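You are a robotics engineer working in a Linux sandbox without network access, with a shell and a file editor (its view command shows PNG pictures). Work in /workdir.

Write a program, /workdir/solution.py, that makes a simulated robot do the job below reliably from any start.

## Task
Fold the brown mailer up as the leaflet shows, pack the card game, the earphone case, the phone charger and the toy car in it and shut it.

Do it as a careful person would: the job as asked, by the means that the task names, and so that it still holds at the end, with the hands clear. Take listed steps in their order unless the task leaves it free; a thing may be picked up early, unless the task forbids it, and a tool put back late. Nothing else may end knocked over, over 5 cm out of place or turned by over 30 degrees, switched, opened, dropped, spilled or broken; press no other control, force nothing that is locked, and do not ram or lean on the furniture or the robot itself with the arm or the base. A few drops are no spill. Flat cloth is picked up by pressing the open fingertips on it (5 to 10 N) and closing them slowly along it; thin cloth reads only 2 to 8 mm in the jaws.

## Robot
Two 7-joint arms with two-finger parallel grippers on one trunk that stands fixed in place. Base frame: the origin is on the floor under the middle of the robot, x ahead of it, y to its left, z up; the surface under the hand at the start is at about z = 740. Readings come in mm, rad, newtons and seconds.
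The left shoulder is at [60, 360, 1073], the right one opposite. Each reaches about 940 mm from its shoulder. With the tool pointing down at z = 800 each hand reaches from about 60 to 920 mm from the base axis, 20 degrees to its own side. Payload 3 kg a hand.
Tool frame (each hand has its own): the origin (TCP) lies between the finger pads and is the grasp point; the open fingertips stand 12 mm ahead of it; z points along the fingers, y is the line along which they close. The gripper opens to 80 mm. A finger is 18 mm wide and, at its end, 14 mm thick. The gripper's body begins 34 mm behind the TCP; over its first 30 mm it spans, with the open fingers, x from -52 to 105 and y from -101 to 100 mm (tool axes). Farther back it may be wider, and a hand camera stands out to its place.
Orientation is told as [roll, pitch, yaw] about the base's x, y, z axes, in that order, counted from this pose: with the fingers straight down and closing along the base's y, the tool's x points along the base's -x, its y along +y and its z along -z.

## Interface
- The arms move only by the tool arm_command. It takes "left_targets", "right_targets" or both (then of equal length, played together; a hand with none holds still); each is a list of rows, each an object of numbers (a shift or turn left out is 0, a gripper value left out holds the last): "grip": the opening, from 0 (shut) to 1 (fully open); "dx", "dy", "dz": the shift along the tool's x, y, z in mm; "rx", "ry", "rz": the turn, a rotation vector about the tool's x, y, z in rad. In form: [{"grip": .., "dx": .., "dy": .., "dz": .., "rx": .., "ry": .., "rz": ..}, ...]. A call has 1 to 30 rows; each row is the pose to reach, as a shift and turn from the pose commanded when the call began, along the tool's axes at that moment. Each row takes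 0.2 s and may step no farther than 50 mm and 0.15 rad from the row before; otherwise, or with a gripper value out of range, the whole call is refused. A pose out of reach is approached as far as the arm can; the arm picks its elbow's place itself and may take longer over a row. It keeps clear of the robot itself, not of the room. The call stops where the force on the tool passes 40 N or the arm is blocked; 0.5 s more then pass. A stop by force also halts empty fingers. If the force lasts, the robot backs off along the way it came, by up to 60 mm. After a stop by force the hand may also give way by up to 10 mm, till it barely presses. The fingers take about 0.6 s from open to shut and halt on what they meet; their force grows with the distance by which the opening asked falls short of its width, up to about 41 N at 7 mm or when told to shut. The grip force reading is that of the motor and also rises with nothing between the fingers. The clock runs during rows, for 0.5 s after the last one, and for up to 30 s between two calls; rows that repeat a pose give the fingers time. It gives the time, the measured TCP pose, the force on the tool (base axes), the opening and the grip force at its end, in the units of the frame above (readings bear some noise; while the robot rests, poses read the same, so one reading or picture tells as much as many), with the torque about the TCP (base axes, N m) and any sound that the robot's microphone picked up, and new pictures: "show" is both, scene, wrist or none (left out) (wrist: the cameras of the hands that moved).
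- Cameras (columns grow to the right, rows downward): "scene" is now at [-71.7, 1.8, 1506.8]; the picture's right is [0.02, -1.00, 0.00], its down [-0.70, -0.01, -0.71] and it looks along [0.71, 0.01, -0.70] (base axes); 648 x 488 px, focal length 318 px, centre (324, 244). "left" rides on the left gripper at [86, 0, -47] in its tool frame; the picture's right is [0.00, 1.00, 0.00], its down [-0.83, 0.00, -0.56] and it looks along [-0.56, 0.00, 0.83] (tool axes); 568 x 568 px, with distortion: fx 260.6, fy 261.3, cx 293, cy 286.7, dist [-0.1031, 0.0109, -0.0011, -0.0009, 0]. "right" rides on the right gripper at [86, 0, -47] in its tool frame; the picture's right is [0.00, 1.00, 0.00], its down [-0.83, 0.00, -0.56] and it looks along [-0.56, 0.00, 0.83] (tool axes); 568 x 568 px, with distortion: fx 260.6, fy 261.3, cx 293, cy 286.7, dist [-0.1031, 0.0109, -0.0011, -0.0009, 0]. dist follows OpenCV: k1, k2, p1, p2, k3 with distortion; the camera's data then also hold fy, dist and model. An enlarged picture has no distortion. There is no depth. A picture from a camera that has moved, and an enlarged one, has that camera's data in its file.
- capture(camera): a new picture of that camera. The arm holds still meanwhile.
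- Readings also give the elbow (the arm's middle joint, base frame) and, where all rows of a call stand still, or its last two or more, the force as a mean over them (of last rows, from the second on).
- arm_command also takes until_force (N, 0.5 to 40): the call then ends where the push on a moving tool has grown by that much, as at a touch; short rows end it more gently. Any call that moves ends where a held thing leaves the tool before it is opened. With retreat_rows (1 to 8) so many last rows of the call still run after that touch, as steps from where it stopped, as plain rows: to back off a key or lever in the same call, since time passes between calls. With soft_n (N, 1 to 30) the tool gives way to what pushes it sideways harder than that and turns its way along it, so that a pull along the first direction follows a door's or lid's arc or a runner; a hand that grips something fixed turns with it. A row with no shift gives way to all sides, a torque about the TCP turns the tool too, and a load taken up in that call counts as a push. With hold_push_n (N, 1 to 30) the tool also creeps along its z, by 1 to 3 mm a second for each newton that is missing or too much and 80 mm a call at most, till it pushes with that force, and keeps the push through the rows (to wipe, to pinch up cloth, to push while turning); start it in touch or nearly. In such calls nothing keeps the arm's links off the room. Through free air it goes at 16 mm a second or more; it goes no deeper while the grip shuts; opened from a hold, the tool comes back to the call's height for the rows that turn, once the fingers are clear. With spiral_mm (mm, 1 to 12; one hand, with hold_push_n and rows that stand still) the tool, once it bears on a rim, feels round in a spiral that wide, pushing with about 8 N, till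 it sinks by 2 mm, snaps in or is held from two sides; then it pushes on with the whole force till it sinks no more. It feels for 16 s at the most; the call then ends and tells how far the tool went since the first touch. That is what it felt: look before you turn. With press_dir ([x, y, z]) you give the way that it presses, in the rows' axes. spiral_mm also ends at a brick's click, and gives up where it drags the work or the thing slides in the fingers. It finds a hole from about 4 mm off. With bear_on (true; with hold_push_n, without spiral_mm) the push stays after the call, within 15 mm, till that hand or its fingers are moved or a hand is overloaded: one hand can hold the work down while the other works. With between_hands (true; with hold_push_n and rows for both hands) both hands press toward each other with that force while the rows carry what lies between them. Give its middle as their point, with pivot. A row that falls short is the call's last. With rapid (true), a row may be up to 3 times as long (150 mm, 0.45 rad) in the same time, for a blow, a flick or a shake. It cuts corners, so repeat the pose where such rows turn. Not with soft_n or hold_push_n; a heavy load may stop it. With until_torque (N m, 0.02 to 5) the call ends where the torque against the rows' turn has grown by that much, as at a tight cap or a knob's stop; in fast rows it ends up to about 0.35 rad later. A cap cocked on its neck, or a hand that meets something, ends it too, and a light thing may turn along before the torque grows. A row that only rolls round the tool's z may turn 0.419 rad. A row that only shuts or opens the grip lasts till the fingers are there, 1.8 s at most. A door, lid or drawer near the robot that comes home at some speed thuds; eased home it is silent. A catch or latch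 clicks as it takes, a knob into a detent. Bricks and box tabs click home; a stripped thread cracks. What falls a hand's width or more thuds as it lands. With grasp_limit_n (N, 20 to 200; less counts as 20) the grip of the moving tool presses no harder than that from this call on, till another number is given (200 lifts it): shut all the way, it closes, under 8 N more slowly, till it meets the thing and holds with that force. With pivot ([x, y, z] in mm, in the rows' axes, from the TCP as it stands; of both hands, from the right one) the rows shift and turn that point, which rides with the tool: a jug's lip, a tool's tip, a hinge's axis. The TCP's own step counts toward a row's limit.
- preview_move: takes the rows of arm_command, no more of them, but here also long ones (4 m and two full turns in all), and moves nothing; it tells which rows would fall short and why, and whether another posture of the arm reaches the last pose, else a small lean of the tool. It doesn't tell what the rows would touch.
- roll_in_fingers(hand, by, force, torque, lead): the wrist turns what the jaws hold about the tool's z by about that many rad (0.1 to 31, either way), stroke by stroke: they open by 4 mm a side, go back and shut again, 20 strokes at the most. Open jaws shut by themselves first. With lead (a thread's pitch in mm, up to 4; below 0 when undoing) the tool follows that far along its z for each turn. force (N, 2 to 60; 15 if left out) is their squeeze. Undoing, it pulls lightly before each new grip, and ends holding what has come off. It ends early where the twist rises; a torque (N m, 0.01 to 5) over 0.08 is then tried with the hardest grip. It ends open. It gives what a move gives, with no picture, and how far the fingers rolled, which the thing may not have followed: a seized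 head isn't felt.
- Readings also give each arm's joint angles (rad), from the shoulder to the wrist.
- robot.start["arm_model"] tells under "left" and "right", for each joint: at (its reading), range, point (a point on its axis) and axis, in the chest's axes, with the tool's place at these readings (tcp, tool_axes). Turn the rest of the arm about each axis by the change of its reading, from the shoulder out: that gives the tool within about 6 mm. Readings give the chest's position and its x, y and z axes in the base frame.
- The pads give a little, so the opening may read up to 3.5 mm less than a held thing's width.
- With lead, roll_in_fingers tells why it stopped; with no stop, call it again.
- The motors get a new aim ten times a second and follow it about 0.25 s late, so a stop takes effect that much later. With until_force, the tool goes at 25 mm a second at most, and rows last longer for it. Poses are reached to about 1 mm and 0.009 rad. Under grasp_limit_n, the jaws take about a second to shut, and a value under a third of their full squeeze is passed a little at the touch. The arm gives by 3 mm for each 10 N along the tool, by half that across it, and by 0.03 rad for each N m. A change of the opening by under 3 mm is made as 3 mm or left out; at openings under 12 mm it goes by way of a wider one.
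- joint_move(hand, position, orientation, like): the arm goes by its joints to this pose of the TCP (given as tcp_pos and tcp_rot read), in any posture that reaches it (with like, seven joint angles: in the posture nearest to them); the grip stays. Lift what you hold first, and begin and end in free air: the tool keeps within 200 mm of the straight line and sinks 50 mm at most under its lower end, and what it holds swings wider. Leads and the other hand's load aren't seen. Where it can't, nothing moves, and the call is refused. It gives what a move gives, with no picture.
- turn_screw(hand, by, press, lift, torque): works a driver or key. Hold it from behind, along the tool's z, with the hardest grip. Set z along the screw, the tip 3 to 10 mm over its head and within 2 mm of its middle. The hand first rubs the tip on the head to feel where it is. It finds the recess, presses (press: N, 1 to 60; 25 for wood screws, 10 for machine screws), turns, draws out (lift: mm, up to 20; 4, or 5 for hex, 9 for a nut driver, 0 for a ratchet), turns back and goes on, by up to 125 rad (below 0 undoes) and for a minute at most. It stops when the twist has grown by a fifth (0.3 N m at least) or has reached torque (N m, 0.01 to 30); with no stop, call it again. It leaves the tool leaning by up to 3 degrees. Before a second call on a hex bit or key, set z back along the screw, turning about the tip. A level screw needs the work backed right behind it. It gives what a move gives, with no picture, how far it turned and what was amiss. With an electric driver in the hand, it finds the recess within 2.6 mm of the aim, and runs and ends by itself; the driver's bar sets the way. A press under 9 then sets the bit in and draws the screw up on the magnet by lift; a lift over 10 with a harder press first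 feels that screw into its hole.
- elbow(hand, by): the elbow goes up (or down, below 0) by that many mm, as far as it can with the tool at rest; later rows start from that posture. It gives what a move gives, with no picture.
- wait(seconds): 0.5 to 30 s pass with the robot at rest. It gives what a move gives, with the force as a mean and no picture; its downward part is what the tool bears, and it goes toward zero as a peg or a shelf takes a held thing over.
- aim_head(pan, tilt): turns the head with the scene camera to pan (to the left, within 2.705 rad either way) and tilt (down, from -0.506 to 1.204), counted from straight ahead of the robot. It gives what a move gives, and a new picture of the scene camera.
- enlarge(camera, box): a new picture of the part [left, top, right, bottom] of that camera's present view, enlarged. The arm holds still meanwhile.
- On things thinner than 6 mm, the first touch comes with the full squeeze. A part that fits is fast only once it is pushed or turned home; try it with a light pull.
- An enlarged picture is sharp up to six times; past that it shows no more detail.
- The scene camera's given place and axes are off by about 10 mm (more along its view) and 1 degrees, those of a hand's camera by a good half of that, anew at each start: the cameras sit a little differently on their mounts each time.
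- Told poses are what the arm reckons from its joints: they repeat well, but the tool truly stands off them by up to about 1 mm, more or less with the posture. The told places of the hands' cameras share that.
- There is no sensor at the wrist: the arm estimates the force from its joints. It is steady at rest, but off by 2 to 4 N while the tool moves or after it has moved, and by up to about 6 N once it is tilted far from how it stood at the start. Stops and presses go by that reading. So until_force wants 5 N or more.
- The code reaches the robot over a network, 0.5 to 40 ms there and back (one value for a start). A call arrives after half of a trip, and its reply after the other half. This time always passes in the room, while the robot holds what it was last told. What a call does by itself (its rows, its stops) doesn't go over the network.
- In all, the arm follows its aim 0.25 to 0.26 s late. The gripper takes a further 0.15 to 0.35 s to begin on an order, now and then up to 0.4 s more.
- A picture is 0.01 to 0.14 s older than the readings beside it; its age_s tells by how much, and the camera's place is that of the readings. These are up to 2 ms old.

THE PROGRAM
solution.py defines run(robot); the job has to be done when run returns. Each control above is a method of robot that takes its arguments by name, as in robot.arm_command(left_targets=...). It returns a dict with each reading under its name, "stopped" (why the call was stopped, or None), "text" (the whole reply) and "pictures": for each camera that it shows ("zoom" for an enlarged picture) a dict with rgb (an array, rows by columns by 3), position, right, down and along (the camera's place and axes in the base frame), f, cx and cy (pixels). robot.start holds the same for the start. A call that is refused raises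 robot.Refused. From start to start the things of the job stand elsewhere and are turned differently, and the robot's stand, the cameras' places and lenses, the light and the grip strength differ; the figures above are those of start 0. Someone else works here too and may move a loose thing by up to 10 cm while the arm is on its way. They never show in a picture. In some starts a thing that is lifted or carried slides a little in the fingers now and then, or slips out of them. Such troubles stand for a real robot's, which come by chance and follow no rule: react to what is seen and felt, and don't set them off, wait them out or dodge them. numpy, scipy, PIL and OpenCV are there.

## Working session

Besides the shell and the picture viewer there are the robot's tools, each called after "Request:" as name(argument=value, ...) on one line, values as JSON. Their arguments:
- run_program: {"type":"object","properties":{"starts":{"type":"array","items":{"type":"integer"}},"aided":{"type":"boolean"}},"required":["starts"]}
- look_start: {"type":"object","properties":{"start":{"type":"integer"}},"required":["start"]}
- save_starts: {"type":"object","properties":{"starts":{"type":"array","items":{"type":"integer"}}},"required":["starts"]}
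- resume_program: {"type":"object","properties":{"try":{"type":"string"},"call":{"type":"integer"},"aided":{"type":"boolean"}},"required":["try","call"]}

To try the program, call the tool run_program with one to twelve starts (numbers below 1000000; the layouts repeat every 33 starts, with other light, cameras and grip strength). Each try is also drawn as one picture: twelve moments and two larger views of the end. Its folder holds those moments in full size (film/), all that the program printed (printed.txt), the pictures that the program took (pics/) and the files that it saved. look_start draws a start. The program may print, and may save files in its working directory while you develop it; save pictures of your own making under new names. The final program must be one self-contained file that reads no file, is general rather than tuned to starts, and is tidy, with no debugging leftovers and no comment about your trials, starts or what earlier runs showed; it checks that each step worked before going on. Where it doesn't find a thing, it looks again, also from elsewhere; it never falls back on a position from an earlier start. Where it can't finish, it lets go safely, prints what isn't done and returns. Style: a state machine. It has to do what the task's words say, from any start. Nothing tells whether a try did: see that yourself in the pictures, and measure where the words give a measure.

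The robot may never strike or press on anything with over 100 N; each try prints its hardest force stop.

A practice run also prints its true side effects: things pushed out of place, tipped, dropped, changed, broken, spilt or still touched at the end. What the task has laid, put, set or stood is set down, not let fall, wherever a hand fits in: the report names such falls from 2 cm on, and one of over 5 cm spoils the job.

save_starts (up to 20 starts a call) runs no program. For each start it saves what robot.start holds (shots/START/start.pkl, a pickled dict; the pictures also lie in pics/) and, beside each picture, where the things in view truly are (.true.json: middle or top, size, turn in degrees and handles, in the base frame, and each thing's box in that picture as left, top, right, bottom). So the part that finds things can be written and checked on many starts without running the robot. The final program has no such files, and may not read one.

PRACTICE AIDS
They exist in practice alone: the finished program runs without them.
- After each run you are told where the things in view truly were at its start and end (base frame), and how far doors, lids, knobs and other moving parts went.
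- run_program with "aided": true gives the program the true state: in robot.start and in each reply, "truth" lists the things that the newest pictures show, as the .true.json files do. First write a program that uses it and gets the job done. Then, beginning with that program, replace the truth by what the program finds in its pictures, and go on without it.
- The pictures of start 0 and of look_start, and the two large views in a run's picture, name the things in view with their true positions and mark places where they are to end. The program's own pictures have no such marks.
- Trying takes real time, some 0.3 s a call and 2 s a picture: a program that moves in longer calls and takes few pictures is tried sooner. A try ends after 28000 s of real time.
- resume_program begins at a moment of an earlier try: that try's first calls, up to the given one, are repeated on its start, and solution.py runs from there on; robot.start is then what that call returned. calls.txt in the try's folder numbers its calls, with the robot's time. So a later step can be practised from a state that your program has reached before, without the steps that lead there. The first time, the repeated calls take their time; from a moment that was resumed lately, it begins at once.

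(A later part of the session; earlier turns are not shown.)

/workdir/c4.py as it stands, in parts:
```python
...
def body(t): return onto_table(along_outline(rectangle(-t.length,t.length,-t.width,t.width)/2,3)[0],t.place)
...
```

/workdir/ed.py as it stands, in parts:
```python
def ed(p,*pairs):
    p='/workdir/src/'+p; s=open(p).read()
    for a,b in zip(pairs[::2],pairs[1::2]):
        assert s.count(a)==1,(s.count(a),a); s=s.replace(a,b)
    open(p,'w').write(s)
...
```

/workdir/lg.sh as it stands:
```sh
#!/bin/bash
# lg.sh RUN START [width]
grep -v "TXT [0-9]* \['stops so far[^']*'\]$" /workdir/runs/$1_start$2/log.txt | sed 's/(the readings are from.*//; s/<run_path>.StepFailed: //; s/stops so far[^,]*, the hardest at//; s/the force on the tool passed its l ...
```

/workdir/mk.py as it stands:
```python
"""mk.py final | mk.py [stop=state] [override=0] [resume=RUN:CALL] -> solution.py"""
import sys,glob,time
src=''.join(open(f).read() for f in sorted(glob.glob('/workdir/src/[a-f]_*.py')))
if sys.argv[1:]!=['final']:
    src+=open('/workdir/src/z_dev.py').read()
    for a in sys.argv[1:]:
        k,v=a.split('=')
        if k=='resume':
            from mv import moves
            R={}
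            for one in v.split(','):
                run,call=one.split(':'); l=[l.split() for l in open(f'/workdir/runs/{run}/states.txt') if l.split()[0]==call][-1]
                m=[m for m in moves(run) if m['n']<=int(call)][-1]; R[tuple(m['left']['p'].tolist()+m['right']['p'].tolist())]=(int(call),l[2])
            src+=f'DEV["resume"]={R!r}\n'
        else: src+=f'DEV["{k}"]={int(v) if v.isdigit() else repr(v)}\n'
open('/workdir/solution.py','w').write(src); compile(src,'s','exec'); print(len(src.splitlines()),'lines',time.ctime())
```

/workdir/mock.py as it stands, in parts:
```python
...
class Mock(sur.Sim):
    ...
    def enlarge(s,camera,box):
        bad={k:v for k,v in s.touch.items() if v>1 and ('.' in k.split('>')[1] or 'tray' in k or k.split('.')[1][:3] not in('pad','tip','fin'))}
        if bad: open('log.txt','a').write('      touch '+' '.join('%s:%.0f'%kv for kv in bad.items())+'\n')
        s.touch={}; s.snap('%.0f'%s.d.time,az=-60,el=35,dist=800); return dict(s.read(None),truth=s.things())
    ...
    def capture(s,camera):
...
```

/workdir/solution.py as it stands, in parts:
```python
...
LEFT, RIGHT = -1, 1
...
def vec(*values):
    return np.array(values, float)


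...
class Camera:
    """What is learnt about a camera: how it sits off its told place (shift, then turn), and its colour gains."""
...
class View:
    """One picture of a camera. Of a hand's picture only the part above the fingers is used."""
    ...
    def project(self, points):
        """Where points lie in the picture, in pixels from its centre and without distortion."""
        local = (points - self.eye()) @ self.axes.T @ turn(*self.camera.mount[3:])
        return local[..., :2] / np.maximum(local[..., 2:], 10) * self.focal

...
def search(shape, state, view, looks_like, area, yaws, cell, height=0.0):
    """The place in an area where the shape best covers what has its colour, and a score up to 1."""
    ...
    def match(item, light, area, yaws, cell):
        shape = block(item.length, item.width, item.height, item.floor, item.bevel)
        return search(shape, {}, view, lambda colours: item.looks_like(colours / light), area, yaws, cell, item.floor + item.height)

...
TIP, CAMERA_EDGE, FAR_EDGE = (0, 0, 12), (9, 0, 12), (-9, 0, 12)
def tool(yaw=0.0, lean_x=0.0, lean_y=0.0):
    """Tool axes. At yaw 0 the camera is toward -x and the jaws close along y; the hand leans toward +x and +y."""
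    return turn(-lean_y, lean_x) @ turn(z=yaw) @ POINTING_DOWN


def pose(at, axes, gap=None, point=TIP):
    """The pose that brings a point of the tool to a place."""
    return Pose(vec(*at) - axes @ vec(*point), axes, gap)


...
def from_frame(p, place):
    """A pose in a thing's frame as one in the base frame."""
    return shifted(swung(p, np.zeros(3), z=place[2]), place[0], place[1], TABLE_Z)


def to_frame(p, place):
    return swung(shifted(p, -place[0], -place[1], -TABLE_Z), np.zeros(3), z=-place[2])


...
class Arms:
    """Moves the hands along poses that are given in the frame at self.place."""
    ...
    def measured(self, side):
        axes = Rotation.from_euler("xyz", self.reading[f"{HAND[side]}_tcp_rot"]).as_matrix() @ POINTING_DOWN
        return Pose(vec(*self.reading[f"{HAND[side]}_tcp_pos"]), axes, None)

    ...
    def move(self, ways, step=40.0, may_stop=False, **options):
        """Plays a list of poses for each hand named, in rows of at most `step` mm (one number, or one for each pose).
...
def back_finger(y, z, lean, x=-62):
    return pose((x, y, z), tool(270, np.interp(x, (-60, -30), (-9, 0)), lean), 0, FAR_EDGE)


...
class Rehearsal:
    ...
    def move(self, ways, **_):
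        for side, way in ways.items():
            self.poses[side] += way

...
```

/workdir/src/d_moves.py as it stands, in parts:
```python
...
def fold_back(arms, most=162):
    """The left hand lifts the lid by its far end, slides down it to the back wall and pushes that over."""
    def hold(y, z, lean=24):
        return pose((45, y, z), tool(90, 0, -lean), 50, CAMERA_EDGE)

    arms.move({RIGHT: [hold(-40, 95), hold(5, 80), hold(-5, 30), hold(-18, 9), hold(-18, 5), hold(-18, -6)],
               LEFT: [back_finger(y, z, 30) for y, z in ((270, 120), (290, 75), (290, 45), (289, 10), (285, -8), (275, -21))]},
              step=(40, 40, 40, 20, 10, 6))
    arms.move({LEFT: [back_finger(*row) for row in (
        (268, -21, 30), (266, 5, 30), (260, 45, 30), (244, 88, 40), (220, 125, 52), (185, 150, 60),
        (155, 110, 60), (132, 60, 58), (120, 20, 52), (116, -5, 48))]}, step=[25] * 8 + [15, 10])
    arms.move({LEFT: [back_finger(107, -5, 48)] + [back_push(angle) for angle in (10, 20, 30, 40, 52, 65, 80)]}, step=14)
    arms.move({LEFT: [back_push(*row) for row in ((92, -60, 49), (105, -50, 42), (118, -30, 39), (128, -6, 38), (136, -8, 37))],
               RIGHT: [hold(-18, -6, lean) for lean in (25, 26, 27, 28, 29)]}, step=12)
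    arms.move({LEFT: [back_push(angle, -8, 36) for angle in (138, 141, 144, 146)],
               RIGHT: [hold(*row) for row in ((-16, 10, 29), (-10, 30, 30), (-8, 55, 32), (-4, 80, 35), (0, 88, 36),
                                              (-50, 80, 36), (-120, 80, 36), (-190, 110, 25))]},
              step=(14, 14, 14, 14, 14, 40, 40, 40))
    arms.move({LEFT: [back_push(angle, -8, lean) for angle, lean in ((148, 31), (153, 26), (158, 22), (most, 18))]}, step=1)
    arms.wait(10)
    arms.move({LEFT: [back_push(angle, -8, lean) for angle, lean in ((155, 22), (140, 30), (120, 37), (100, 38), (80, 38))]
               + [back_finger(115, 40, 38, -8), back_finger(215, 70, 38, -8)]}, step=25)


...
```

View /workdir/pics/m.png

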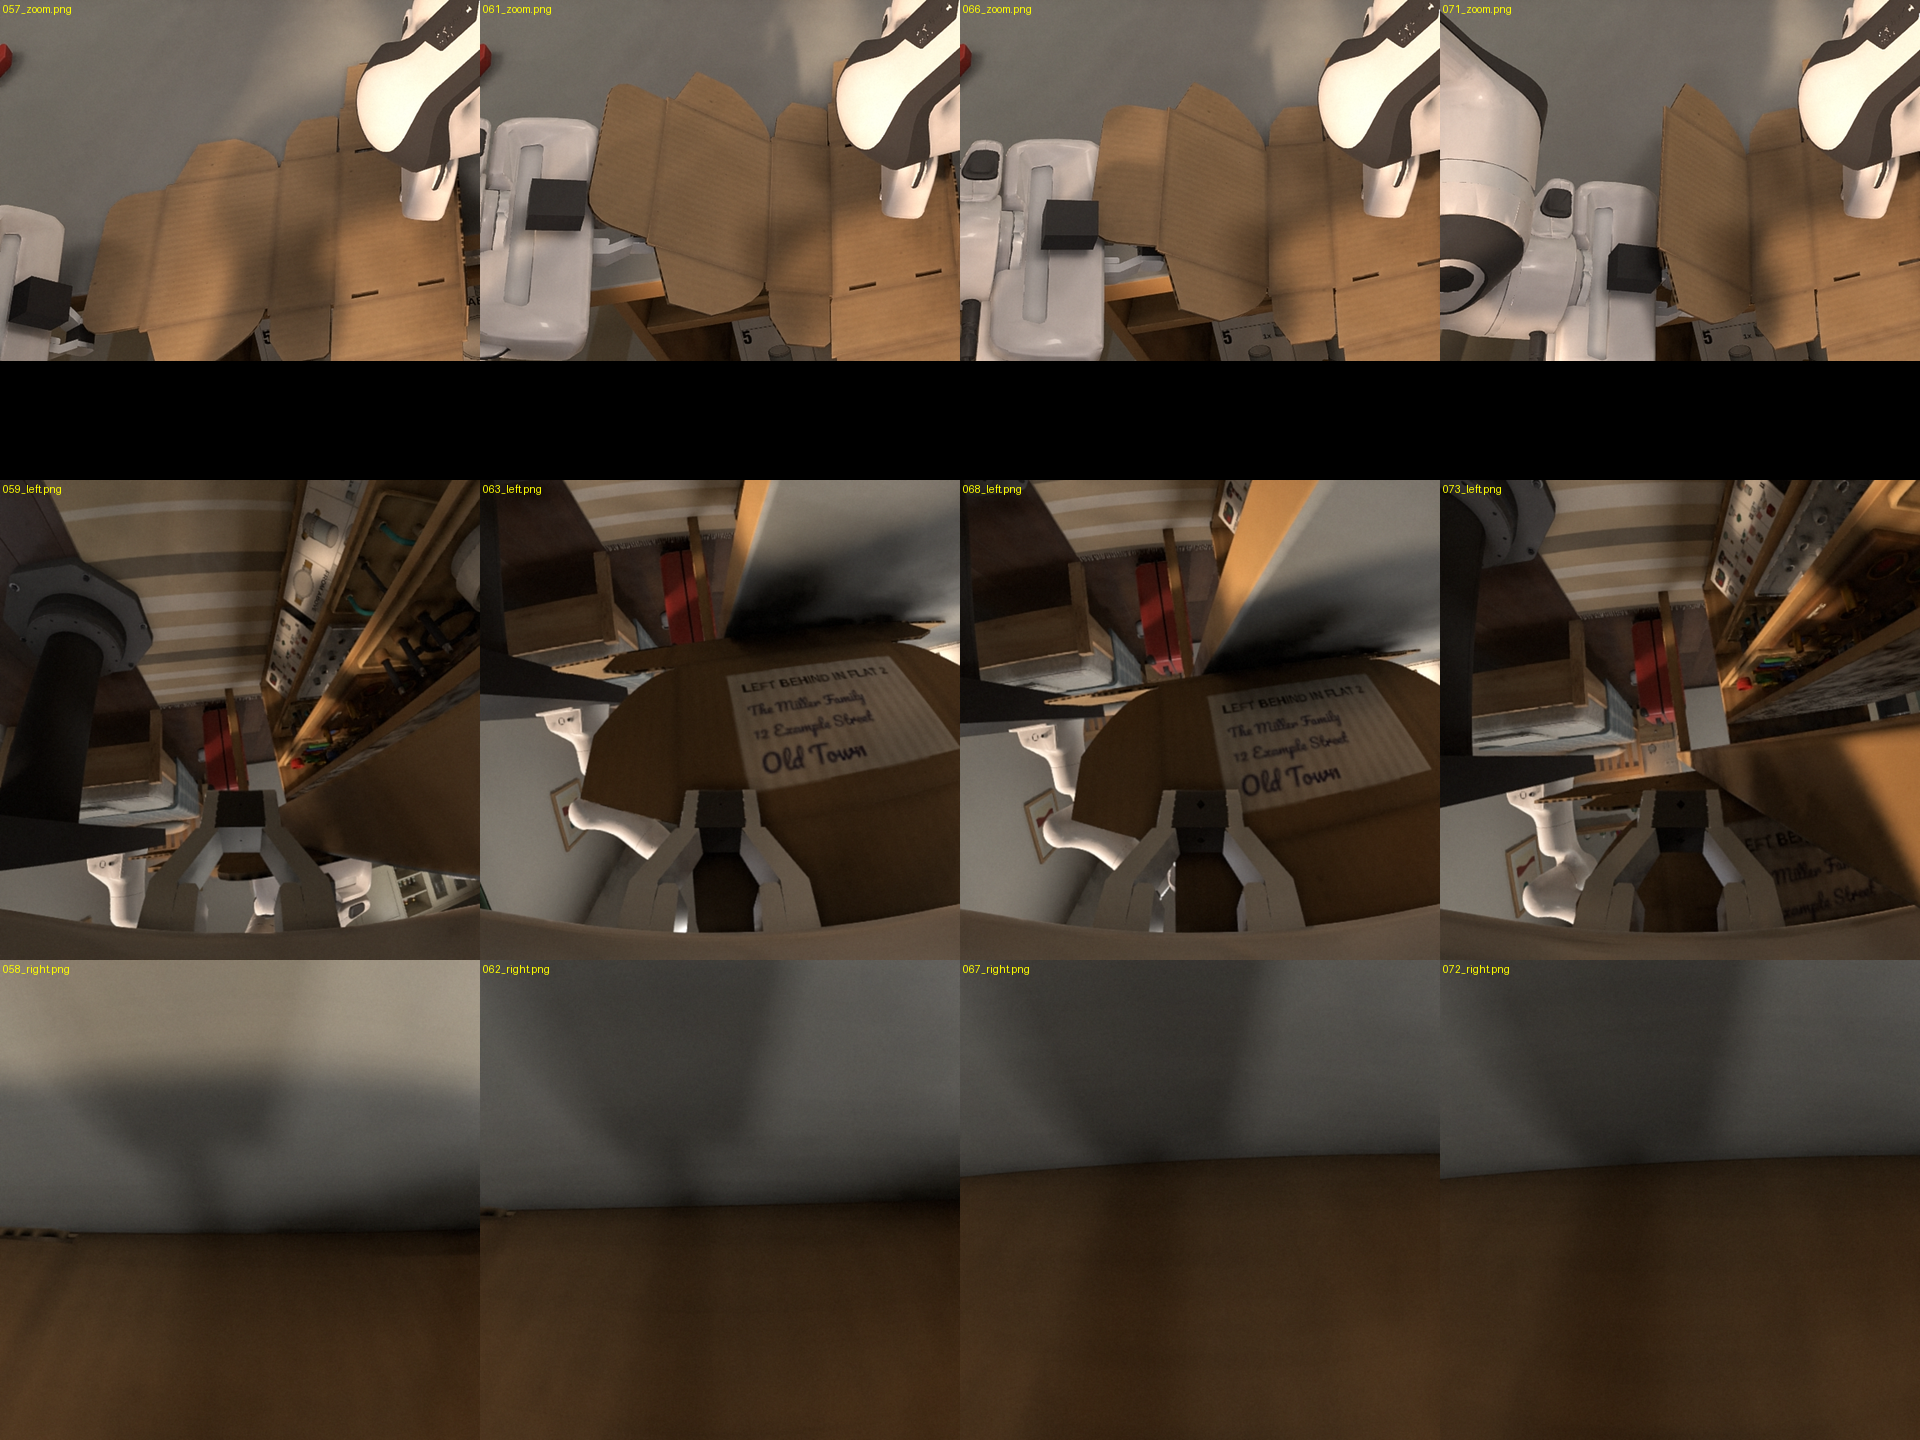

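```bash
cd /workdir
python - <<'E'
import glob,re
for f in sorted(glob.glob('runs/04[235]_start*/log.txt')):
    st=None;n0=0;out=[]
    for l in open(f):
        m=re.match(r'([A-Z_]+) \d? ?#(\d+)',l)
        if m and m[1]!='ALIGN': st=m[1];n0=int(m[2])
        m=re.search(r'look #(\d+)',l)
        if m: n0=int(m[1])
        m=re.search(r'TXT (\d+).*row (\d+) \((\w+) hand\).*limit at (\d+)',l)
        if m: out.append(f"{st}+{int(m[1])-n0}r{m[2]}{m[3][0]}{m[4]}")
    print(f.split('/')[1],*out)
E
cat > exp/jam.py <<'E'

def run(robot):
    np.set_printoptions(precision=1, suppress=True, linewidth=200)
    arms = Arms(robot); arms.place = vec(516.8592669 , 152.28916299,   1.1868666)
    def hold(y, z, lean=24):
        return pose((45, y, z), tool(90, 0, -lean), 50, CAMERA_EDGE)
    arms.aim = {RIGHT: from_frame(hold(-18, -6), arms.place), LEFT: from_frame(back_finger(275, -21, 30), arms.place)}
    cam = Camera("scene"); V = View(cam, robot.capture(camera="scene")["pictures"]["scene"])
    def snap():
        u, v = V.project(vec(500, 280, 820)) + V.centre
        r = robot.enlarge(camera="scene", box=[int(u - 70), int(v - 60), int(u + 70), int(v + 45)])
        T = r["truth"]
        print("   ", {t["name"][13:]: t["now"] for t in T if "now" in t and abs(t["now"]) > 2}, [(t["centre"], t["yaw"], t.get("tilt")) for t in T if t["name"] == "brown mailer"][:1])
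    send = arms.send
    def spy(rows, options):
        out = send(rows, options); p = to_frame(arms.measured(LEFT), arms.place)
        print(out[0] and out[0][:80], len(rows), "tip", p.position + p.axes @ vec(*FAR_EDGE), arms.reading["left_wrist_force"], arms.reading["right_wrist_force"], np.array(arms.reading["left_joint angles"])); snap(); return out
    arms.send = spy
    for rows in (((268, -21, 30), (266, 5, 30), (260, 45, 30), (244, 88, 40), (218, 122, 52), (182, 145, 61)), ((145, 160, 66),), ((112, 160, 66),), ((106, 135, 66),), ((106, 110, 66),), ((112, 75, 63),), ((120, 40, 56),), ((120, 20, 52), (116, -5, 48))):
        arms.move({LEFT: [back_finger(*row) for row in rows]}, step=25 if rows[0][1] != 20 else 10)
E
cat src/[a-e]_*.py exp/jam.py > solution.py
```

```text
042_start0
042_start10
042_start11
042_start12
042_start13 SURVEY+10r25l40
042_start14
042_start16
042_start3
042_start4 FRONT+2r6l40 LEFT_SIDE+3r9r40
042_start5
042_start6
042_start7 FRONT+2r7l40
043_start15
043_start17 FRONT+2r7l40 FRONT+3r4l40
043_start18
043_start19
043_start34
043_start35 FRONT+2r7l40
043_start40 FRONT+2r8l40
043_start41 FRONT+2r8l40
043_start42
043_start43 FRONT+2r6l40
043_start49
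043_start7
045_start36 LEFT_SIDE+5r1r40
045_start37 FRONT+2r7l40 BACK+2r15r40 BACK+3r9l76
045_start39 FRONT+2r8l40 BACK+2r15r40 BACK+3r8l49 BACK+6r6r43 BACK+7r11l43
045_start40 FRONT+2r6l40
045_start42
045_start7 FRONT+2r7l40 BACK+2r17l46 BACK+5r5r40
```

Request:
resume_program(try="045_start39", call=44, aided=true)

```text
start 39: the program ran to its end; ended at 79 s after 17 calls; force stops 0; side effects: parcel is still touched; parcel lid is still touched; picture: runs/047_start39/film.png
truly, at the start (base frame, mm): brown mailer middle [687.0, 45.0, 741.0], turned 35.0 degrees; card game middle [776.0, -242.0, 753.0], turned -46.0 degrees; brown mailer inside top [685.0, 48.0, 743.0], turned 35.0 degrees; earphone case middle [715.0, -190.0, 755.0], turned 45.0 degrees; phone charger middle [649.0, -260.0, 755.0], turned 39.0 degrees; toy car middle [709.0, -318.0, 754.0], turned 55.0 degrees; brown mailer lid middle [590.0, 184.0, 741.0], turned to -0.0 degrees (shut 90.0, open 0.0); brown mailer tuck flap middle [544.0, 250.0, 741.0], turned to -0.0 degrees (shut 90.0, open 0.0); brown mailer right lid wing middle [674.0, 244.0, 741.0], turned to 0.0 degrees (shut 90.0, open 0.0); brown mailer back wall middle [638.0, 115.0, 741.0], turned to -0.0 degrees (shut 90.0, open 0.0); brown mailer left lid wing middle [505.0, 126.0, 741.0], turned to 0.0 degrees (shut 90.0, open 0.0); brown mailer right back ear middle [733.0, 179.0, 741.0], turned to 0.0 degrees (shut 90.0, open 0.0); brown mailer left back ear middle [545.0, 48.0, 741.0], turned to 0.0 degrees (shut 90.0, open 0.0); brown mailer right outer wall middle [787.0, 115.0, 741.0], turned to -0.0 degrees (shut 90.0, open 0.0); brown mailer right wall top middle [814.0, 133.0, 741.0],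 turned to 0.0 degrees (shut 90.0, open 0.0); brown mailer left outer wall middle [586.0, -25.0, 741.0], turned to -0.0 degrees (shut 90.0, open 0.0)
truly, at the end (base frame, mm): brown mailer middle [518.0, 153.0, 741.0], turned 2.0 degrees; card game middle [776.0, -242.0, 753.0], turned -46.0 degrees; brown mailer inside top [518.0, 157.0, 743.0], turned 2.0 degrees; earphone case middle [715.0, -190.0, 755.0], turned 45.0 degrees; phone charger middle [649.0, -260.0, 755.0], turned 39.0 degrees; toy car middle [709.0, -318.0, 754.0], turned 55.0 degrees; brown mailer front wall middle [520.0, 92.0, 770.0], turned to 80.1 degrees (shut 90.0, open 0.0); brown mailer left back ear middle [402.0, 228.0, 760.0], turned to 0.1 degrees (shut 90.0, open 0.0); brown mailer right outer wall middle [641.0, 157.0, 742.0], turned to 0.1 degrees (shut 90.0, open 0.0); brown mailer right front ear middle [635.0, 95.0, 769.0], turned to -1.0 degrees (shut 90.0, open 0.0); brown mailer back wall middle [516.0, 232.0, 761.0], turned to 41.1 degrees (shut 90.0, open 0.0); brown mailer left lid wing middle [411.0, 291.0, 818.0], turned to 0.0 degrees (shut 90.0, open 0.0); brown mailer lid middle [515.0, 293.0, 817.0], turned to 2.5 degrees (shut 90.0, open 0.0); brown mailer right wall top middle [673.0, 158.0, 742.0], turned to -0.0 degrees (shut 90.0, open 0.0); brown mailer right back ear middle [631.0, 234.0, 760.0], turned to 0.1 degrees (shut 90.0, open 0.0); brown mailer left outer wall middle [396.0, 150.0, 741.0], turned to -0.2 degrees (shut 90.0, open 0.0)
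truly, parts that move: brown mailer lid turns from 90 (shut) to 0 (open) degrees: -0 at the start, -0 to 13.5 on the way, 2.5 at the end; brown mailer tuck flap turns from 90 (shut) to 0 (open) degrees: -0 at the start, -0 to 3.6 on the way, 1.1 at the end; brown mailer right lid wing turns from 90 (shut) to 0 (open) degrees: 0 at the start, 0 to 0 on the way, 0 at the end; brown mailer back wall turns from 90 (shut) to 0 (open) degrees: -0 at the start, -0 to 65.8 on the way, 41.1 at the end; brown mailer left lid wing turns from 90 (shut) to 0 (open) degrees: 0 at the start, 0 to 0 on the way, 0 at the end; brown mailer right back ear turns from 90 (shut) to 0 (open) degrees: 0 at the start, 0 to 0.1 on the way, 0.1 at the end; brown mailer left back ear turns from 90 (shut) to 0 (open) degrees: 0 at the start, 0 to 0.1 on the way, 0.1 at the end; brown mailer right outer wall turns from 90 (shut) to 0 (open) degrees: -0 at the start, -0 to 0.1 on the way, 0.1 at the end
None 11 tip [-62.  180.5 143.9] [-0.5, 1.4, -1.1] [-4.6, -3.0, 16.4] [-0.2  0.1 -0.1  2.6  1.2  1.2 -2.9]
    {'front wall': 80.1, 'tuck flap': 3.6, 'lid': 13.5, 'back wall': 39.7} [([518.0, 153.0, 741.0], 2.0, 0)]
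None 2 tip [-62.2 144.2 158.1] [-1.0, -1.1, -0.5] [-5.5, -3.0, 17.1] [-0.2  0.1 -0.1  2.6  1.3  1.3 -2.9]
    {'front wall': 80.1, 'tuck flap': 2.4, 'lid': 12.4, 'back wall': 52.9} [([518.0, 153.0, 741.0], 2.0, 0)]
None 2 tip [-62.5 111.3 158.9] [-0.5, 1.2, 1.4] [-4.6, -2.4, 15.9] [-0.2  0.1 -0.   2.6  1.4  1.2 -2.9]
    {'front wall': 80.1, 'lid': 11.3, 'back wall': 64.3} [([518.0, 153.0, 741.0], 2.0, 0)]
None 2 tip [-62.5 104.8 133.6] [-1.3, 0.7, 0.4] [-4.6, -2.6, 16.4] [-0.2  0.2 -0.   2.6  1.4  1.2 -2.9]
    {'front wall': 80.1, 'lid': 8.6, 'back wall': 65.8} [([518.0, 153.0, 741.0], 2.0, 0)]
None 1 tip [-62.2 105.7 108.3] [-1.5, -0.2, 1.4] [-4.5, -2.5, 16.4] [-0.2  0.3 -0.   2.6  1.4  1.2 -3. ]
    {'front wall': 80.1, 'lid': 6.6, 'back wall': 63.1} [([518.0, 153.0, 741.0], 2.0, 0)]
None 2 tip [-62.6 111.2  73.2] [-1.7, 0.6, 0.7] [-4.3, -2.5, 15.8] [-0.2  0.4 -0.   2.6  1.5  1.1 -3.1]
    {'front wall': 80.1, 'lid': 4.9, 'back wall': 55.1} [([518.0, 153.0, 741.0], 2.0, 0)]
None 2 tip [-62.8 119.4  38.1] [0.6, 1.0, 0.8] [-4.3, -2.4, 15.8] [-0.1  0.4 -0.   2.5  1.5  1.  -3.1]
    {'front wall': 80.1, 'lid': 4.4, 'back wall': 48.7} [([518.0, 153.0, 741.0], 2.0, 0)]
None 5 tip [-62.2 114.7  -6.3] [-0.2, -0.5, -0.3] [-4.7, -3.0, 16.6] [-0.   0.5 -0.   2.5  1.6  0.8 -3.2]
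    {'front wall': 80.1, 'back wall': 41.1, 'lid': 2.5} [([518.0, 153.0, 741.0], 2.0, 0)]
```

```bash
cd /workdir; python - <<'E'
from ed import *
ed('d_moves.py','''    arms.move({LEFT: [back_finger(*row) for row in (
        (268, -21, 30), (266, 5, 30), (260, 45, 30), (244, 88, 40), (220, 125, 52), (185, 150, 60),
        (155, 110, 60), (132, 60, 58), (120, 20, 52), (116, -5, 48))]}, step=[25] * 8 + [15, 10])
''','''    arms.move({LEFT: [back_finger(*row) for row in (
        (268, -21, 30), (266, 5, 30), (260, 45, 30), (244, 88, 40), (218, 122, 52), (182, 145, 61), (145, 160, 66),
        (112, 160, 66), (106, 110, 66), (112, 75, 63), (120, 40, 56), (120, 20, 52), (116, -5, 48))]}, step=[25] * 11 + [15, 10])
''','''    """The left hand lifts the lid by its far end, slides down it to the back wall and pushes that over."""''',
'''    """The left hand lifts the lid by its far end, slides down it to the back wall and pushes that over.

    The lid is raised steeply first, so that the tuck flap's edge passes the hand's body.
    """''')
E
python mk.py resume=045_start39:43 stop=left_side
```

```text
1814 lines Sun Jan  3 16:08:50 2027
```

Request:
resume_program(try="045_start39", call=43, aided=true)

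```text
start 39: the program ran to its end; ended at 104 s after 14 calls; force stops 1, the hardest at 40 N; side effects: none; picture: runs/048_start39/film.png
truly, at the start (base frame, mm): brown mailer middle [687.0, 45.0, 741.0], turned 35.0 degrees; card game middle [776.0, -242.0, 753.0], turned -46.0 degrees; brown mailer inside top [685.0, 48.0, 743.0], turned 35.0 degrees; earphone case middle [715.0, -190.0, 755.0], turned 45.0 degrees; phone charger middle [649.0, -260.0, 755.0], turned 39.0 degrees; toy car middle [709.0, -318.0, 754.0], turned 55.0 degrees; brown mailer lid middle [590.0, 184.0, 741.0], turned to -0.0 degrees (shut 90.0, open 0.0); brown mailer tuck flap middle [544.0, 250.0, 741.0], turned to -0.0 degrees (shut 90.0, open 0.0); brown mailer right lid wing middle [674.0, 244.0, 741.0], turned to 0.0 degrees (shut 90.0, open 0.0); brown mailer back wall middle [638.0, 115.0, 741.0], turned to -0.0 degrees (shut 90.0, open 0.0); brown mailer left lid wing middle [505.0, 126.0, 741.0], turned to 0.0 degrees (shut 90.0, open 0.0); brown mailer right back ear middle [733.0, 179.0, 741.0], turned to 0.0 degrees (shut 90.0, open 0.0); brown mailer left back ear middle [545.0, 48.0, 741.0], turned to 0.0 degrees (shut 90.0, open 0.0); brown mailer right outer wall middle [787.0, 115.0, 741.0], turned to -0.0 degrees (shut 90.0, open 0.0); brown mailer right wall top middle [814.0, 133.0, 741.0], turned to 0.0 degrees (shut 90.0, open 0.0); brown mailer left outer wall middle [586.0, -25.0, 741.0], turned to -0.0 degrees (shut 90.0, open 0.0)
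truly, at the end (base frame, mm): brown mailer middle [526.0, 139.0, 741.0], turned 4.0 degrees; card game middle [776.0, -242.0, 753.0], turned -46.0 degrees; brown mailer inside top [526.0, 143.0, 743.0], turned 4.0 degrees; earphone case middle [715.0, -190.0, 755.0], turned 45.0 degrees; phone charger middle [649.0, -260.0, 755.0], turned 39.0 degrees; toy car middle [709.0, -318.0, 754.0], turned 55.0 degrees; brown mailer tuck flap middle [519.0, 246.0, 926.0], turned to -1.2 degrees (shut 90.0, open 0.0); brown mailer lid middle [521.0, 218.0, 851.0], turned to -16.0 degrees (shut 90.0, open 0.0); brown mailer right lid wing middle [624.0, 225.0, 852.0], turned to 0.1 degrees (shut 90.0, open 0.0); brown mailer left lid wing middle [418.0, 211.0, 852.0], turned to 0.6 degrees (shut 90.0, open 0.0); brown mailer front wall middle [530.0, 77.0, 770.0], turned to 79.9 degrees (shut 90.0, open 0.0); brown mailer left front ear middle [416.0, 69.0, 769.0], turned to -1.0 degrees (shut 90.0, open 0.0); brown mailer back wall middle [522.0, 197.0, 771.0], turned to 86.0 degrees (shut 90.0, open 0.0); brown mailer right front ear middle [645.0, 85.0, 769.0], turned to -1.0 degrees (shut 90.0, open 0.0); brown mailer right back ear middle [635.0, 211.0, 769.0], turned to -15.2 degrees (shut 90.0, open 0.0); brown mailer left back ear middle [408.0, 196.0, 769.0], turned to -15.2 degrees (shut 90.0, open 0.0)
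truly, parts that move: brown mailer lid turns from 90 (shut) to 0 (open) degrees: -0 at the start, -17.8 to 2.9 on the way, -16 at the end; brown mailer tuck flap turns from 90 (shut) to 0 (open) degrees: -0 at the start, -1.2 to -0 on the way, -1.2 at the end; brown mailer right lid wing turns from 90 (shut) to 0 (open) degrees: 0 at the start, 0 to 0.1 on the way, 0.1 at the end; brown mailer back wall turns from 90 (shut) to 0 (open) degrees: -0 at the start, -0 to 149.4 on the way, 86 at the end; brown mailer left lid wing turns from 90 (shut) to 0 (open) degrees: 0 at the start, 0 to 0.6 on the way, 0.6 at the end; brown mailer right back ear turns from 90 (shut) to 0 (open) degrees: 0 at the start, -33 to 0.1 on the way, -15.2 at the end; brown mailer left back ear turns from 90 (shut) to 0 (open) degrees: 0 at the start, -33 to 0.1 on the way, -15.2 at the end; brown mailer right outer wall turns from 90 (shut) to 0 (open) degrees: -0 at the start, -0 to 0.3 on the way, 0 at the end
halted
```

```bash
cd /workdir; ./lg.sh 048 39; grep -n "145, 160, 66" src/d_moves.py; for s in 40 42 36; do echo == $s; ./lg.sh 045 $s 170 | sed -n '/DRILL.*rim/,$p' | head -24; done
```

```text
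ALIGN  #43 t65 edge [478.   0.] tray [ 710.2 -254.6  138.6]
FRONT  #43 t65
BACK  #43 t65
ALIGN  #43 t65 edge [478.   0.] tray [ 710.2 -254.6  138.6]
      TXT 46 ['the left forearm leant on something, up to 8 N']
    look #57 t104 ok 0.62 cpu0.7 back=86 front=80 Lbaea=-15 lid=-16 Rbaea=-15 x=526 y=139 yaw=4 | ERR -0.4 -0.2 -0.5 Lbaea=-8 Lfrea=-5
LEFT_SIDE  #57 t104
76:        (268, -21, 30), (266, 5, 30), (260, 45, 30), (244, 88, 40), (218, 122, 52), (182, 145, 61), (145, 160, 66),
== 40
    DRILL toy car rim
    FAILED drill
    failed #301 t561 g38/80 Lwi=5 lid=-14 x=589 y=341 yaw=-87
    look #308 t569 ok 0.80 cpu0.1 Lwi=5 lid=-14 x=589 y=341 yaw=-87 | ERR 0.9 -0.3 0.9 
PACK 3 #308 t569
    spot #311 toy car None ([659.0, 44.0, 755.0], 71.0, 90) 
    look #315 t580 ok 0.69 cpu4.5 Lwi=5 lid=-14 x=589 y=341 yaw=-87 | ERR -1.3 -1.6 0.4 
    spot #315 toy car None ([299.0, 54.0, 755.0], 158, 90) 
    spot #317 toy car None ([659.0, 44.0, 755.0], 71.0, 90) 
    spot #319 toy car [662.4  42.9  70. ] ([659.0, 44.0, 755.0], 71.0, 90) s0.68 ERR [ 0.1 -3.6] -1
    spot #321 toy car None ([659.0, 44.0, 755.0], 71.0, 90) 
    spot #323 toy car None ([659.0, 44.0, 755.0], 71.0, 90) 
    spot #325 toy car [661.6  42.1  72. ] ([659.0, 44.0, 755.0], 71.0, 90) s0.61 ERR [-1.  -3.1] 1
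    spot #327 toy car None ([659.0, 44.0, 755.0], 71.0, 90) 
    spot #329 toy car None ([659.0, 44.0, 755.0], 71.0, 90) 
    spot #331 toy car [661.6  43.   72. ] ([659.0, 44.0, 755.0], 71.0, 90) s0.67 ERR [-0.1 -2.8] 1
    spot #333 toy car None ([659.0, 44.0, 755.0], 71.0, 90) 
    spot #335 toy car None ([659.0, 44.0, 755.0], 71.0, 90) 
    spot #337 toy car [661.6  42.9  72. ] ([659.0, 44.0, 755.0], 71.0, 90) s0.62 ERR [-0.2 -2.9] 1
    spot #339 toy car None ([659.0, 44.0, 755.0], 71.0, 90) 
    spot #341 toy car None ([659.0, 44.0, 755.0], 71.0, 90) 
    spot #343 toy car [661.6  42.1  72. ] ([659.0, 44.0, 755.0], 71.0, 90) s0.59 ERR [-1.  -3.1] 1
    spot #345 toy car None ([659.0, 44.0, 755.0], 71.0, 90) 
    spot #347 toy car None ([659.0, 44.0, 755.0], 71.0, 90) 
== 42
    DRILL toy car rim
    FAILED drill
    failed #297 t524 g80/36 lid=-8 x=568 y=217 yaw=-89
    look #304 t530 ok 1.00 cpu0.1 lid=-8 x=568 y=217 yaw=-89 | ERR -0.3 1.0 0.3 
PACK 3 #304 t530
    spot #307 toy car None ([621.0, -72.0, 755.0], -100.0, 90) 
    look #311 t539 ok 0.89 cpu0.1 lid=-8 x=568 y=217 yaw=-89 | ERR 0.2 0.9 0.4 
    spot #311 toy car None ([291.0, 46.0, 755.0], -11, 90) 
    spot #313 toy car None ([621.0, -72.0, 755.0], -100.0, 90) 
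    spot #315 toy car [625.  -73.5  80. ] ([621.0, -72.0, 755.0], -100.0, 90) s0.65 ERR [0.8 4.2] 0
    spot #317 toy car None ([621.0, -72.0, 755.0], -100.0, 90) 
    spot #319 toy car None ([621.0, -72.0, 755.0], -100.0, 90) 
    spot #321 toy car [625.  -72.6  84. ] ([621.0, -72.0, 755.0], -100.0, 90) s0.67 ERR [-0.1  4. ] 4
    spot #323 toy car None ([621.0, -72.0, 755.0], -100.0, 90) 
    spot #325 toy car None ([621.0, -72.0, 755.0], -100.0, 90) 
    spot #327 toy car [625.  -73.5  82. ] ([621.0, -72.0, 755.0], -100.0, 90) s0.63 ERR [0.8 4.2] 2
    spot #329 toy car None ([621.0, -72.0, 755.0], -100.0, 90) 
    spot #331 toy car None ([621.0, -72.0, 755.0], -100.0, 90) 
    spot #333 toy car [625.1 -73.5  84. ] ([621.0, -72.0, 755.0], -100.0, 90) s0.66 ERR [0.8 4.3] 4
    spot #335 toy car None ([621.0, -72.0, 755.0], -100.0, 90) 
    spot #337 toy car None ([621.0, -72.0, 755.0], -100.0, 90) 
    spot #339 toy car [625.  -72.6  84. ] ([621.0, -72.0, 755.0], -100.0, 90) s0.69 ERR [-0.1  4. ] 4
    spot #341 toy car None ([621.0, -72.0, 755.0], -100.0, 90) 
    spot #343 toy car None ([621.0, -72.0, 755.0], -100.0, 90) 
== 36
    DRILL phone charger rim
    FAILED drill
    failed #231 t427 g80/45 lid=-15 x=564 y=138 yaw=-86
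    look #238 t434 ok 0.99 cpu0.1 lid=-15 x=564 y=138 yaw=-86 | ERR -0.4 0.0 0.5 
PACK 2 #238 t434
    spot #241 phone charger [ 625.6 -197.4   30. ] ([628.0, -193.0, 758.0], 34.0, 90) s0.45 ERR [-4.5 -2.4] -4
    spot #241 toy car [ 645.6 -289.1  130. ] ([646.0, -288.0, 754.0], -50.0, 0) s0.80 ERR [ 0.6 -1. ] 0
    look #245 t444 ok 0.83 cpu0.1 lid=-15 x=564 y=138 yaw=-86 | ERR -0.9 -0.7 0.5 
    spot #245 phone charger None ([334.0, 39.0, 758.0], 120, 90) 
    spot #247 phone charger [ 625.6 -197.4   32. ] ([628.0, -193.0, 758.0], 34.0, 90) s0.46 ERR [-4.4 -2.3] -2
    spot #247 toy car [ 646.3 -289.1  132. ] ([646.0, -288.0, 754.0], -50.0, 0) s0.82 ERR [ 1.1 -0.5] 2
    spot #249 phone charger None ([628.0, -193.0, 758.0], 34.0, 90) 
    spot #249 toy car None ([646.0, -288.0, 754.0], -50.0, 0) 
    spot #251 phone charger [ 518.2 -507.3    0. ] ([628.0, -193.0, 758.0], 34.0, 90) s0.45 ERR [-266.8 -199.2] -34
    spot #251 toy car [ 646.4 -289.1  132. ] ([646.0, -288.0, 754.0], -50.0, 0) s0.81 ERR [ 1.1 -0.4] 2
    spot #253 phone charger [ 621.9 -197.8   34. ] SIDE ([628.0, -193.0, 758.0], 34.0, 90) s0.54 ERR [-7.7 -0.6] 0
    slide #253 phone charger [ 621.9 -197.8   34. ] [-4.4  7.8]
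    spot #259 phone charger None ([662.0, -134.0, 758.0], 35.0, 90) 
    spot #259 toy car [ 646.5 -289.2  132. ] ([646.0, -288.0, 754.0], -50.0, 0) s0.80 ERR [ 1.3 -0.4] 2
    spot #261 phone charger None ([662.0, -134.0, 758.0], 35.0, 90) 
    spot #261 toy car None ([646.0, -288.0, 754.0], -50.0, 0) 
    spot #263 phone charger [ 515.8 -507.4    0. ] ([662.0, -134.0, 758.0], 35.0, 90) s0.45 ERR [-333.9 -222.1] -35
    spot #263 toy car [ 646.4 -288.3  128. ] ([646.0, -288.0, 754.0], -50.0, 0) s0.80 ERR [0.5 0.1] -2
    spot #265 phone charger [ 581.1 -513.6   90. ] ([662.0, -134.0, 758.0], 35.0, 90) s0.55 ERR [-284.  -264.6] 55
```

```bash
cd /workdir; cat src/e_plan.py; sed -n '/^def spot/,$p' src/b_vision.py; grep -n "TRAY" src/a_geometry.py
```

```text
# ---------------------------------------------------------------- where to work

HAND_CORNERS = np.array([(x, y, z) for x in (-21, 21) for y in (-100, -50, 50, 100) for z in (-34, -90)]
                        + [(x, y, 12) for x in (-9, 9) for y in (-14, 14)] + [(105, 0, -50), (-53, 0, -45)], float)
TRAY_TOP = 32.0


class Rehearsal:
    """Stands in for the arms and notes the poses of some steps without moving anything."""

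    def __init__(self, *steps):
        self.poses = {side: [] for side in HAND}
        for step, *arguments in steps:
            step(self, *arguments)

    def move(self, ways, **_):
        for side, way in ways.items():
            self.poses[side] += way

    def here(self, side, gap=None):
        return opened(self.poses[side][-1], gap)

    def wait(self, seconds):
        pass


def overreach(side, poses, places):
    """For each place of the frame, by how much the farthest pose lies beyond the arm's easy reach."""
    places = np.asarray(places, float).reshape(-1, 3)
    c, s = cos_sin(places[:, 2])
    x, y = (SHOULDER[side][:2] - places[:, :2]).T
    shoulders = np.stack([c * x + s * y, c * y - s * x, np.full(len(c), SHOULDER[side][2])], 1)
    wrists, fingers = np.array([(drawn_back(p, 210).position, p.axes[:, 2]) for p in poses]).swapaxes(0, 1)
    offsets = shoulders[:, None] - wrists
    along = (offsets * fingers).sum(-1)
    aside = np.sqrt(np.maximum((offsets ** 2).sum(-1) - along ** 2, 0))
    return np.hypot(along, aside - 88).max(1) - 700


def within_reach(side, p, place):
    """The pose, drawn toward its shoulder as far as is needed to reach it."""
    toward = into_frame(SHOULDER[side], place) - p.position[:2]
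    for _ in range(3):
        p = shifted(p, *max(overreach(side, [p], place)[0] + 10, 0) * toward / np.linalg.norm(toward))
    return p


def is_in_box(item, box):
    return distance_outside(item.place, box, (187, 113)) < 5


def beside_box(item, box):
    """The side of the box on which the item lies, or 0 if it is not near."""
    x, y = into_frame(item.place, box)
    return np.sign(x) * (abs(x) < 210 and abs(y) < 130)


def reached_for(side, item, tray, box):
    """The item as the hand comes to it, leaning away from a box nearby, or toward its shoulder as far as it takes."""
    place = item.place + (0, 0, 180 * (into_frame(SHOULDER[side], item.place)[0] > 0))
    item = item._replace(place=place, floor=TRAY_FLOOR * (distance_outside(place, tray, TRAY_SIZE) < 0))
    if beside_box(item, box):
        return item._replace(lean=13 * beside_box(item, box) * cos_sin(box[2] - place[2]))
    toward = into_frame(SHOULDER[side], place)
    for angle in range(0, 41, 4):
        item = item._replace(lean=np.clip(angle * toward / np.linalg.norm(toward), (-20, -13), (20, 13)))
        if overreach(side, [on_item(item)], place)[0] <= 0:
            break
    return item


def slide_for_room(item, others, tray, box):
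    """Which item to slide, and by what shift, so that the fingers have room beside the first. The shift may be nil."""
    def outline(place, length, width):
        return onto_table(along_outline(rectangle(-length, length, -width, width) / 2, 2)[0], place)

    def room(points, things):
        """The distance to the tray's rim, to the box and to each of the things."""
        return np.min([np.abs(distance_outside(points, tray, TRAY_SIZE)) - 1, distance_outside(points, box, (218, 140))]
                      + [distance_outside(points, thing.place, (thing.length, thing.width)) for thing in things], -1)

    fingers = outline(item.place, 18, item.width + 38)
    at_first = room(fingers, others)
    if at_first.min() > 0:
        return item, vec(0, 0)
    shifts = combinations(range(-48, 49, 4), range(-48, 49, 4))[:, None]
    options = []
    for number, thing in enumerate([item] + others):
        body, rest = outline(thing.place, thing.length, thing.width), [each for each in [item] + others if each is not thing]
        on_the_way = room(body + np.multiply.outer((0.3, 0.6, 1), shifts), rest)
        pushing = (np.minimum(room(body, rest), 2)[:, None, None] - on_the_way).clip(0).sum((0, 1))
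        if thing is item:
            gained = room(fingers + shifts, others)
        else:
            gained = np.repeat(at_first[:, None], len(shifts), 1)
            gained[number + 1] = room(fingers - shifts, [thing])[2]
        cost = (4 - gained).clip(0).sum(0) + pushing + np.linalg.norm(shifts[:, 0], axis=1) / 20
        options.append((cost.min(), thing, shifts[cost.argmin(), 0]))
    return min(options, key=lambda option: option[0])[1:]


def low_points(state, poses):
    """Where the mailer and the hands come low enough to meet the tray."""
    points = np.vstack(placed(MAILER, put_at(state, (0, 0, 0)), "points")) - (0, 0, TABLE_Z)
    points = np.vstack([points] + [p.position + HAND_CORNERS @ p.axes.T for way in poses.values() for p in way])
    points = points[points[:, 2] < TRAY_TOP, :2]
    return points[np.unique(np.round(points / 16), axis=0, return_index=True)[1]]


def trouble(places, points, poses, tray):
    """For each place, how much too near the tray and how much out of reach the work would be."""
    clearance = distance_outside(onto_table(points, places), tray, TRAY_SIZE).min(-1)
    return (22 - clearance).clip(0) + sum(overreach(side, way, places).clip(0) for side, way in poses.items() if way)


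def combinations(*ranges):
    return np.stack(np.meshgrid(*ranges), -1).reshape(-1, len(ranges)).astype(float)


def choose_station(state, poses, tray, places, ideal, keep_free=np.zeros((0, 2))):
    """Of the places, the one nearest to the ideal where the hands can work. Staying put is worth something."""
    cost = (trouble(places, np.vstack([low_points(state, poses), keep_free]), poses, tray) / 4) ** 2
    cost += (((places - ideal) / (40, 150, 12)) ** 2).sum(1)
    cost += 3 * (places != place_of(state)).any(1)
    return places[cost.argmin()]


def choose_route(state, poses, tray, goal, edge):
    """A bent line of places from the mailer's to the goal, as short as tray, reach and edge allow, and its cost."""
    start, points = place_of(state), low_points(state, poses)
    change = vec(*(goal - start)[:2], wrap(goal[2] - start[2]))
    parts = np.linspace(0, 1, 13)[1:, None]
    bends = combinations(range(-80, 81, 20), range(-60, 181, 20), [0])
    routes = start + parts * change + np.sin(np.pi * parts) * bends[:, None]
    cost = (trouble(routes.reshape(-1, 3), points, poses, tray).reshape(len(routes), -1) ** 2).mean(1)
    cost += ((edge + 25 - routes[..., 0].min(1)).clip(0)) ** 2 + np.linalg.norm(bends, axis=1) / 10
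    return routes[cost.argmin()], cost.min()
def spot(item, view, area, light=1.0):
    """The item as it lies in an area of a view, flat or on its side, in about the light given; or None."""
    def match(item, light, area, yaws, cell):
        shape = block(item.length, item.width, item.height, item.floor, item.bevel)
        return search(shape, {}, view, lambda colours: item.looks_like(colours / light), area, yaws, cell, item.floor + item.height)

    flat = item._replace(width=max(item.width, item.height), height=min(item.width, item.height))
    upright = flat._replace(width=flat.height, height=flat.width)
    best = 0.42, None
    for lying, lit, handicap in ((flat, 1, 0), (flat, 1.25, 0.1), (flat, 0.68, 0.1), (upright, 1, 0.12), (upright, 0.68, 0.2)):
        if best[0] < SURE:
            place, score = match(lying, lit * light, area, range(0, 180, 10), 2.5)
            best = max(best, (score - handicap, (lying, lit, place)), key=lambda pair: pair[0])
    if best[1] is None:
        return None
    score, (lying, lit, place) = best
    return lying._replace(place=match(lying, lit * light, around(place, 6), place[2] + np.arange(-12, 13, 2), 0.8)[0], score=score)


def silhouette(shape, state, view):
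    """The shape's outline points that stand against the background: their numbers, spots and outward normals."""
    frames = panel_frames(shape, state)
    points = np.vstack(placed(shape, state, "points"))
    directions = np.vstack([panel.directions @ frames[name][0].T for name, panel in shape.items()])
    spots = view.project(points)
    normals = (view.project(points + directions) - spots)[:, ::-1] * (1, -1)
    normals /= np.linalg.norm(normals, axis=1, keepdims=True) + 1e-9
    probes = spots + np.multiply.outer(vec(0.15, 2, 4, -0.15, -2, -4), normals)
    covered = np.zeros(probes.shape[:2], bool)
    for corners in placed(shape, state, "corners"):
        hull = cv2.convexHull(np.float32(view.project(corners)))[:, 0]
        inward = (np.roll(hull, -1, 0) - hull)[:, ::-1] * (-1, 1)
        covered |= (probes @ inward.T >= (hull * inward).sum(1)).all(-1)
    ahead, behind = ~covered[:3].any(0), ~covered[3:].any(0)
    normals[behind] *= -1
    numbers = np.flatnonzero((ahead != behind) & (view.colours(spots).sum(1) > 0))
    return numbers, spots[numbers], normals[numbers]


def find_edges(view, spots, normals, reach):
    """How far out along each normal brown gives way to grey, and whether it does so within reach."""
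    steps = np.arange(-reach - 3, reach + 3.1, 0.5)
    colours = view.colours(spots[:, None] + steps[:, None] * normals[:, None])
    warm, rows = warmth(colours), np.arange(len(spots))
    inside, outside = warm[:, :-8], warm[:, 8:]
    drop = (inside - outside) * ((inside > 0.11) & (outside < 0.6 * inside) & (colours[:, 8:].min(-1) > 22))
    best = np.argmax(drop * (1 - 0.5 * (steps[4:-4] / reach) ** 2).clip(0), 1)
    window = best[:, None] + np.arange(9)
    profile = (colours[..., 0] - colours[..., 2])[rows[:, None], window]
    slope = np.clip(-np.diff(profile), 0, None) ** 2 + 1e-9
    offsets = (slope * (steps[window[:, 1:]] - 0.25)).sum(1) / slope.sum(1)
    return offsets, drop[rows, best] > 0.07


def share_in_place(shape, state, views):
    """The share of the shape's outline that lies on an edge in the views."""
    hits = []
    for view in views:
        _, spots, normals = silhouette(shape, state, view)
        if len(spots):
            offsets, found = find_edges(view, spots, normals, 3)
            hits.extend(found & (np.abs(offsets) < 1.5))
    return sum(hits) / max(len(hits), 1)


Fit = namedtuple("Fit", "state share spread")


def fit(shape, state, views, doubt, reaches=(14, 8, 5, 3), calibrate=()):
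    """Moves a brown shape until its outline lies on the edges in the views.

    Doubt tells by how much each free entry of the state may be off. The mounts of the cameras under
    calibrate are fitted too. The result's spread tells how uncertain each free entry remains.
    """
    names = list(doubt)
    first = np.r_[[state.get(name, 0.0) for name in names], np.zeros(6 * len(calibrate))]
    values = np.concatenate([first[:len(names)], *(camera.mount for camera in calibrate)])
    scale = np.r_[list(doubt.values()), np.tile(vec(8, 8, 12, 1, 1, 1), len(calibrate))]

    def apply(values):
        for camera, mount in zip(calibrate, values[len(names):].reshape(-1, 6)):
            camera.mount = mount
        return dict(state, **dict(zip(names, values)))

    def misses(values):
        points = np.vstack(placed(shape, apply(values), "points"))
        return np.concatenate([((view.project(points[numbers]) - edges) * normals).sum(1)
                               for view, numbers, edges, normals in matches])

    for reach in reaches:
        matches = []
        for view in views:
            numbers, spots, normals = silhouette(shape, apply(values), view)
            if len(numbers):
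                offsets, found = find_edges(view, spots, normals, reach)
                matches.append((view, numbers[found], (spots + offsets[:, None] * normals)[found], normals[found]))
        if not matches:
            return Fit(state, 0.0, doubt)
        miss = misses(values)
        slopes = np.array([(misses(values + 0.05 * step) - miss) / 0.05 for step in np.eye(len(values))]).T
        change = np.zeros(len(values))
        for width in reach * vec(0.8, 0.5, 0.35, 0.25, 0.25):
            weighted = slopes.T / (1 + ((miss + slopes @ change) / width) ** 2) ** 2 / (6 + reach)
            certainty = weighted @ slopes + np.diag(scale ** -2.0)
            change = -np.linalg.solve(certainty, weighted @ miss + (values - first) / scale ** 2)
        values = values + change
    state = apply(values)
    return Fit(state, share_in_place(shape, state, views), dict(zip(names, np.sqrt(np.diag(np.linalg.inv(certainty))))))


def find_table_edge(view, beyond):
    """The table's near edge as x at y = 0 and its slope, looked for nearer than the x given."""
    area, cell = (250, beyond, -250, 550), 2
    colours = view.from_above(area, cell)
    table = (np.abs(warmth(colours)) < 0.1) & (colours.mean(-1) > 40)
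    lightness = np.log(colours + 8)
    step = np.abs(lightness[:, 4:] - lightness[:, :-4]).sum(-1).clip(0, 1.2)
    grey_beyond = cv2.blur(table.astype(np.float32), (21, 1), anchor=(0, 0))
    strength = step * grey_beyond[:, 4:] * np.roll(colours.any(-1), 3, 1)[:, :-4]
    ys, best = np.arange(area[2], area[3], cell), (0.0, None)
    for slope in np.arange(-0.12, 0.12, 0.003):
        shear = np.array([[1, slope, slope * ys[0] / cell], [0, 1, 0]])
        line = cv2.warpAffine(strength, shear, strength.shape[::-1], flags=cv2.INTER_LINEAR | cv2.WARP_INVERSE_MAP).mean(0)
        best = max(best, (line.max(), (area[0] + (line.argmax() + 2) * cell, slope)), key=lambda pair: pair[0])
    return best[1] if best[0] > 0.15 else None

128:TRAY_SIZE = vec(180, 225, 16)
129:TRAY = block(*TRAY_SIZE)
130:TRAY_FLOOR = 5.0
```

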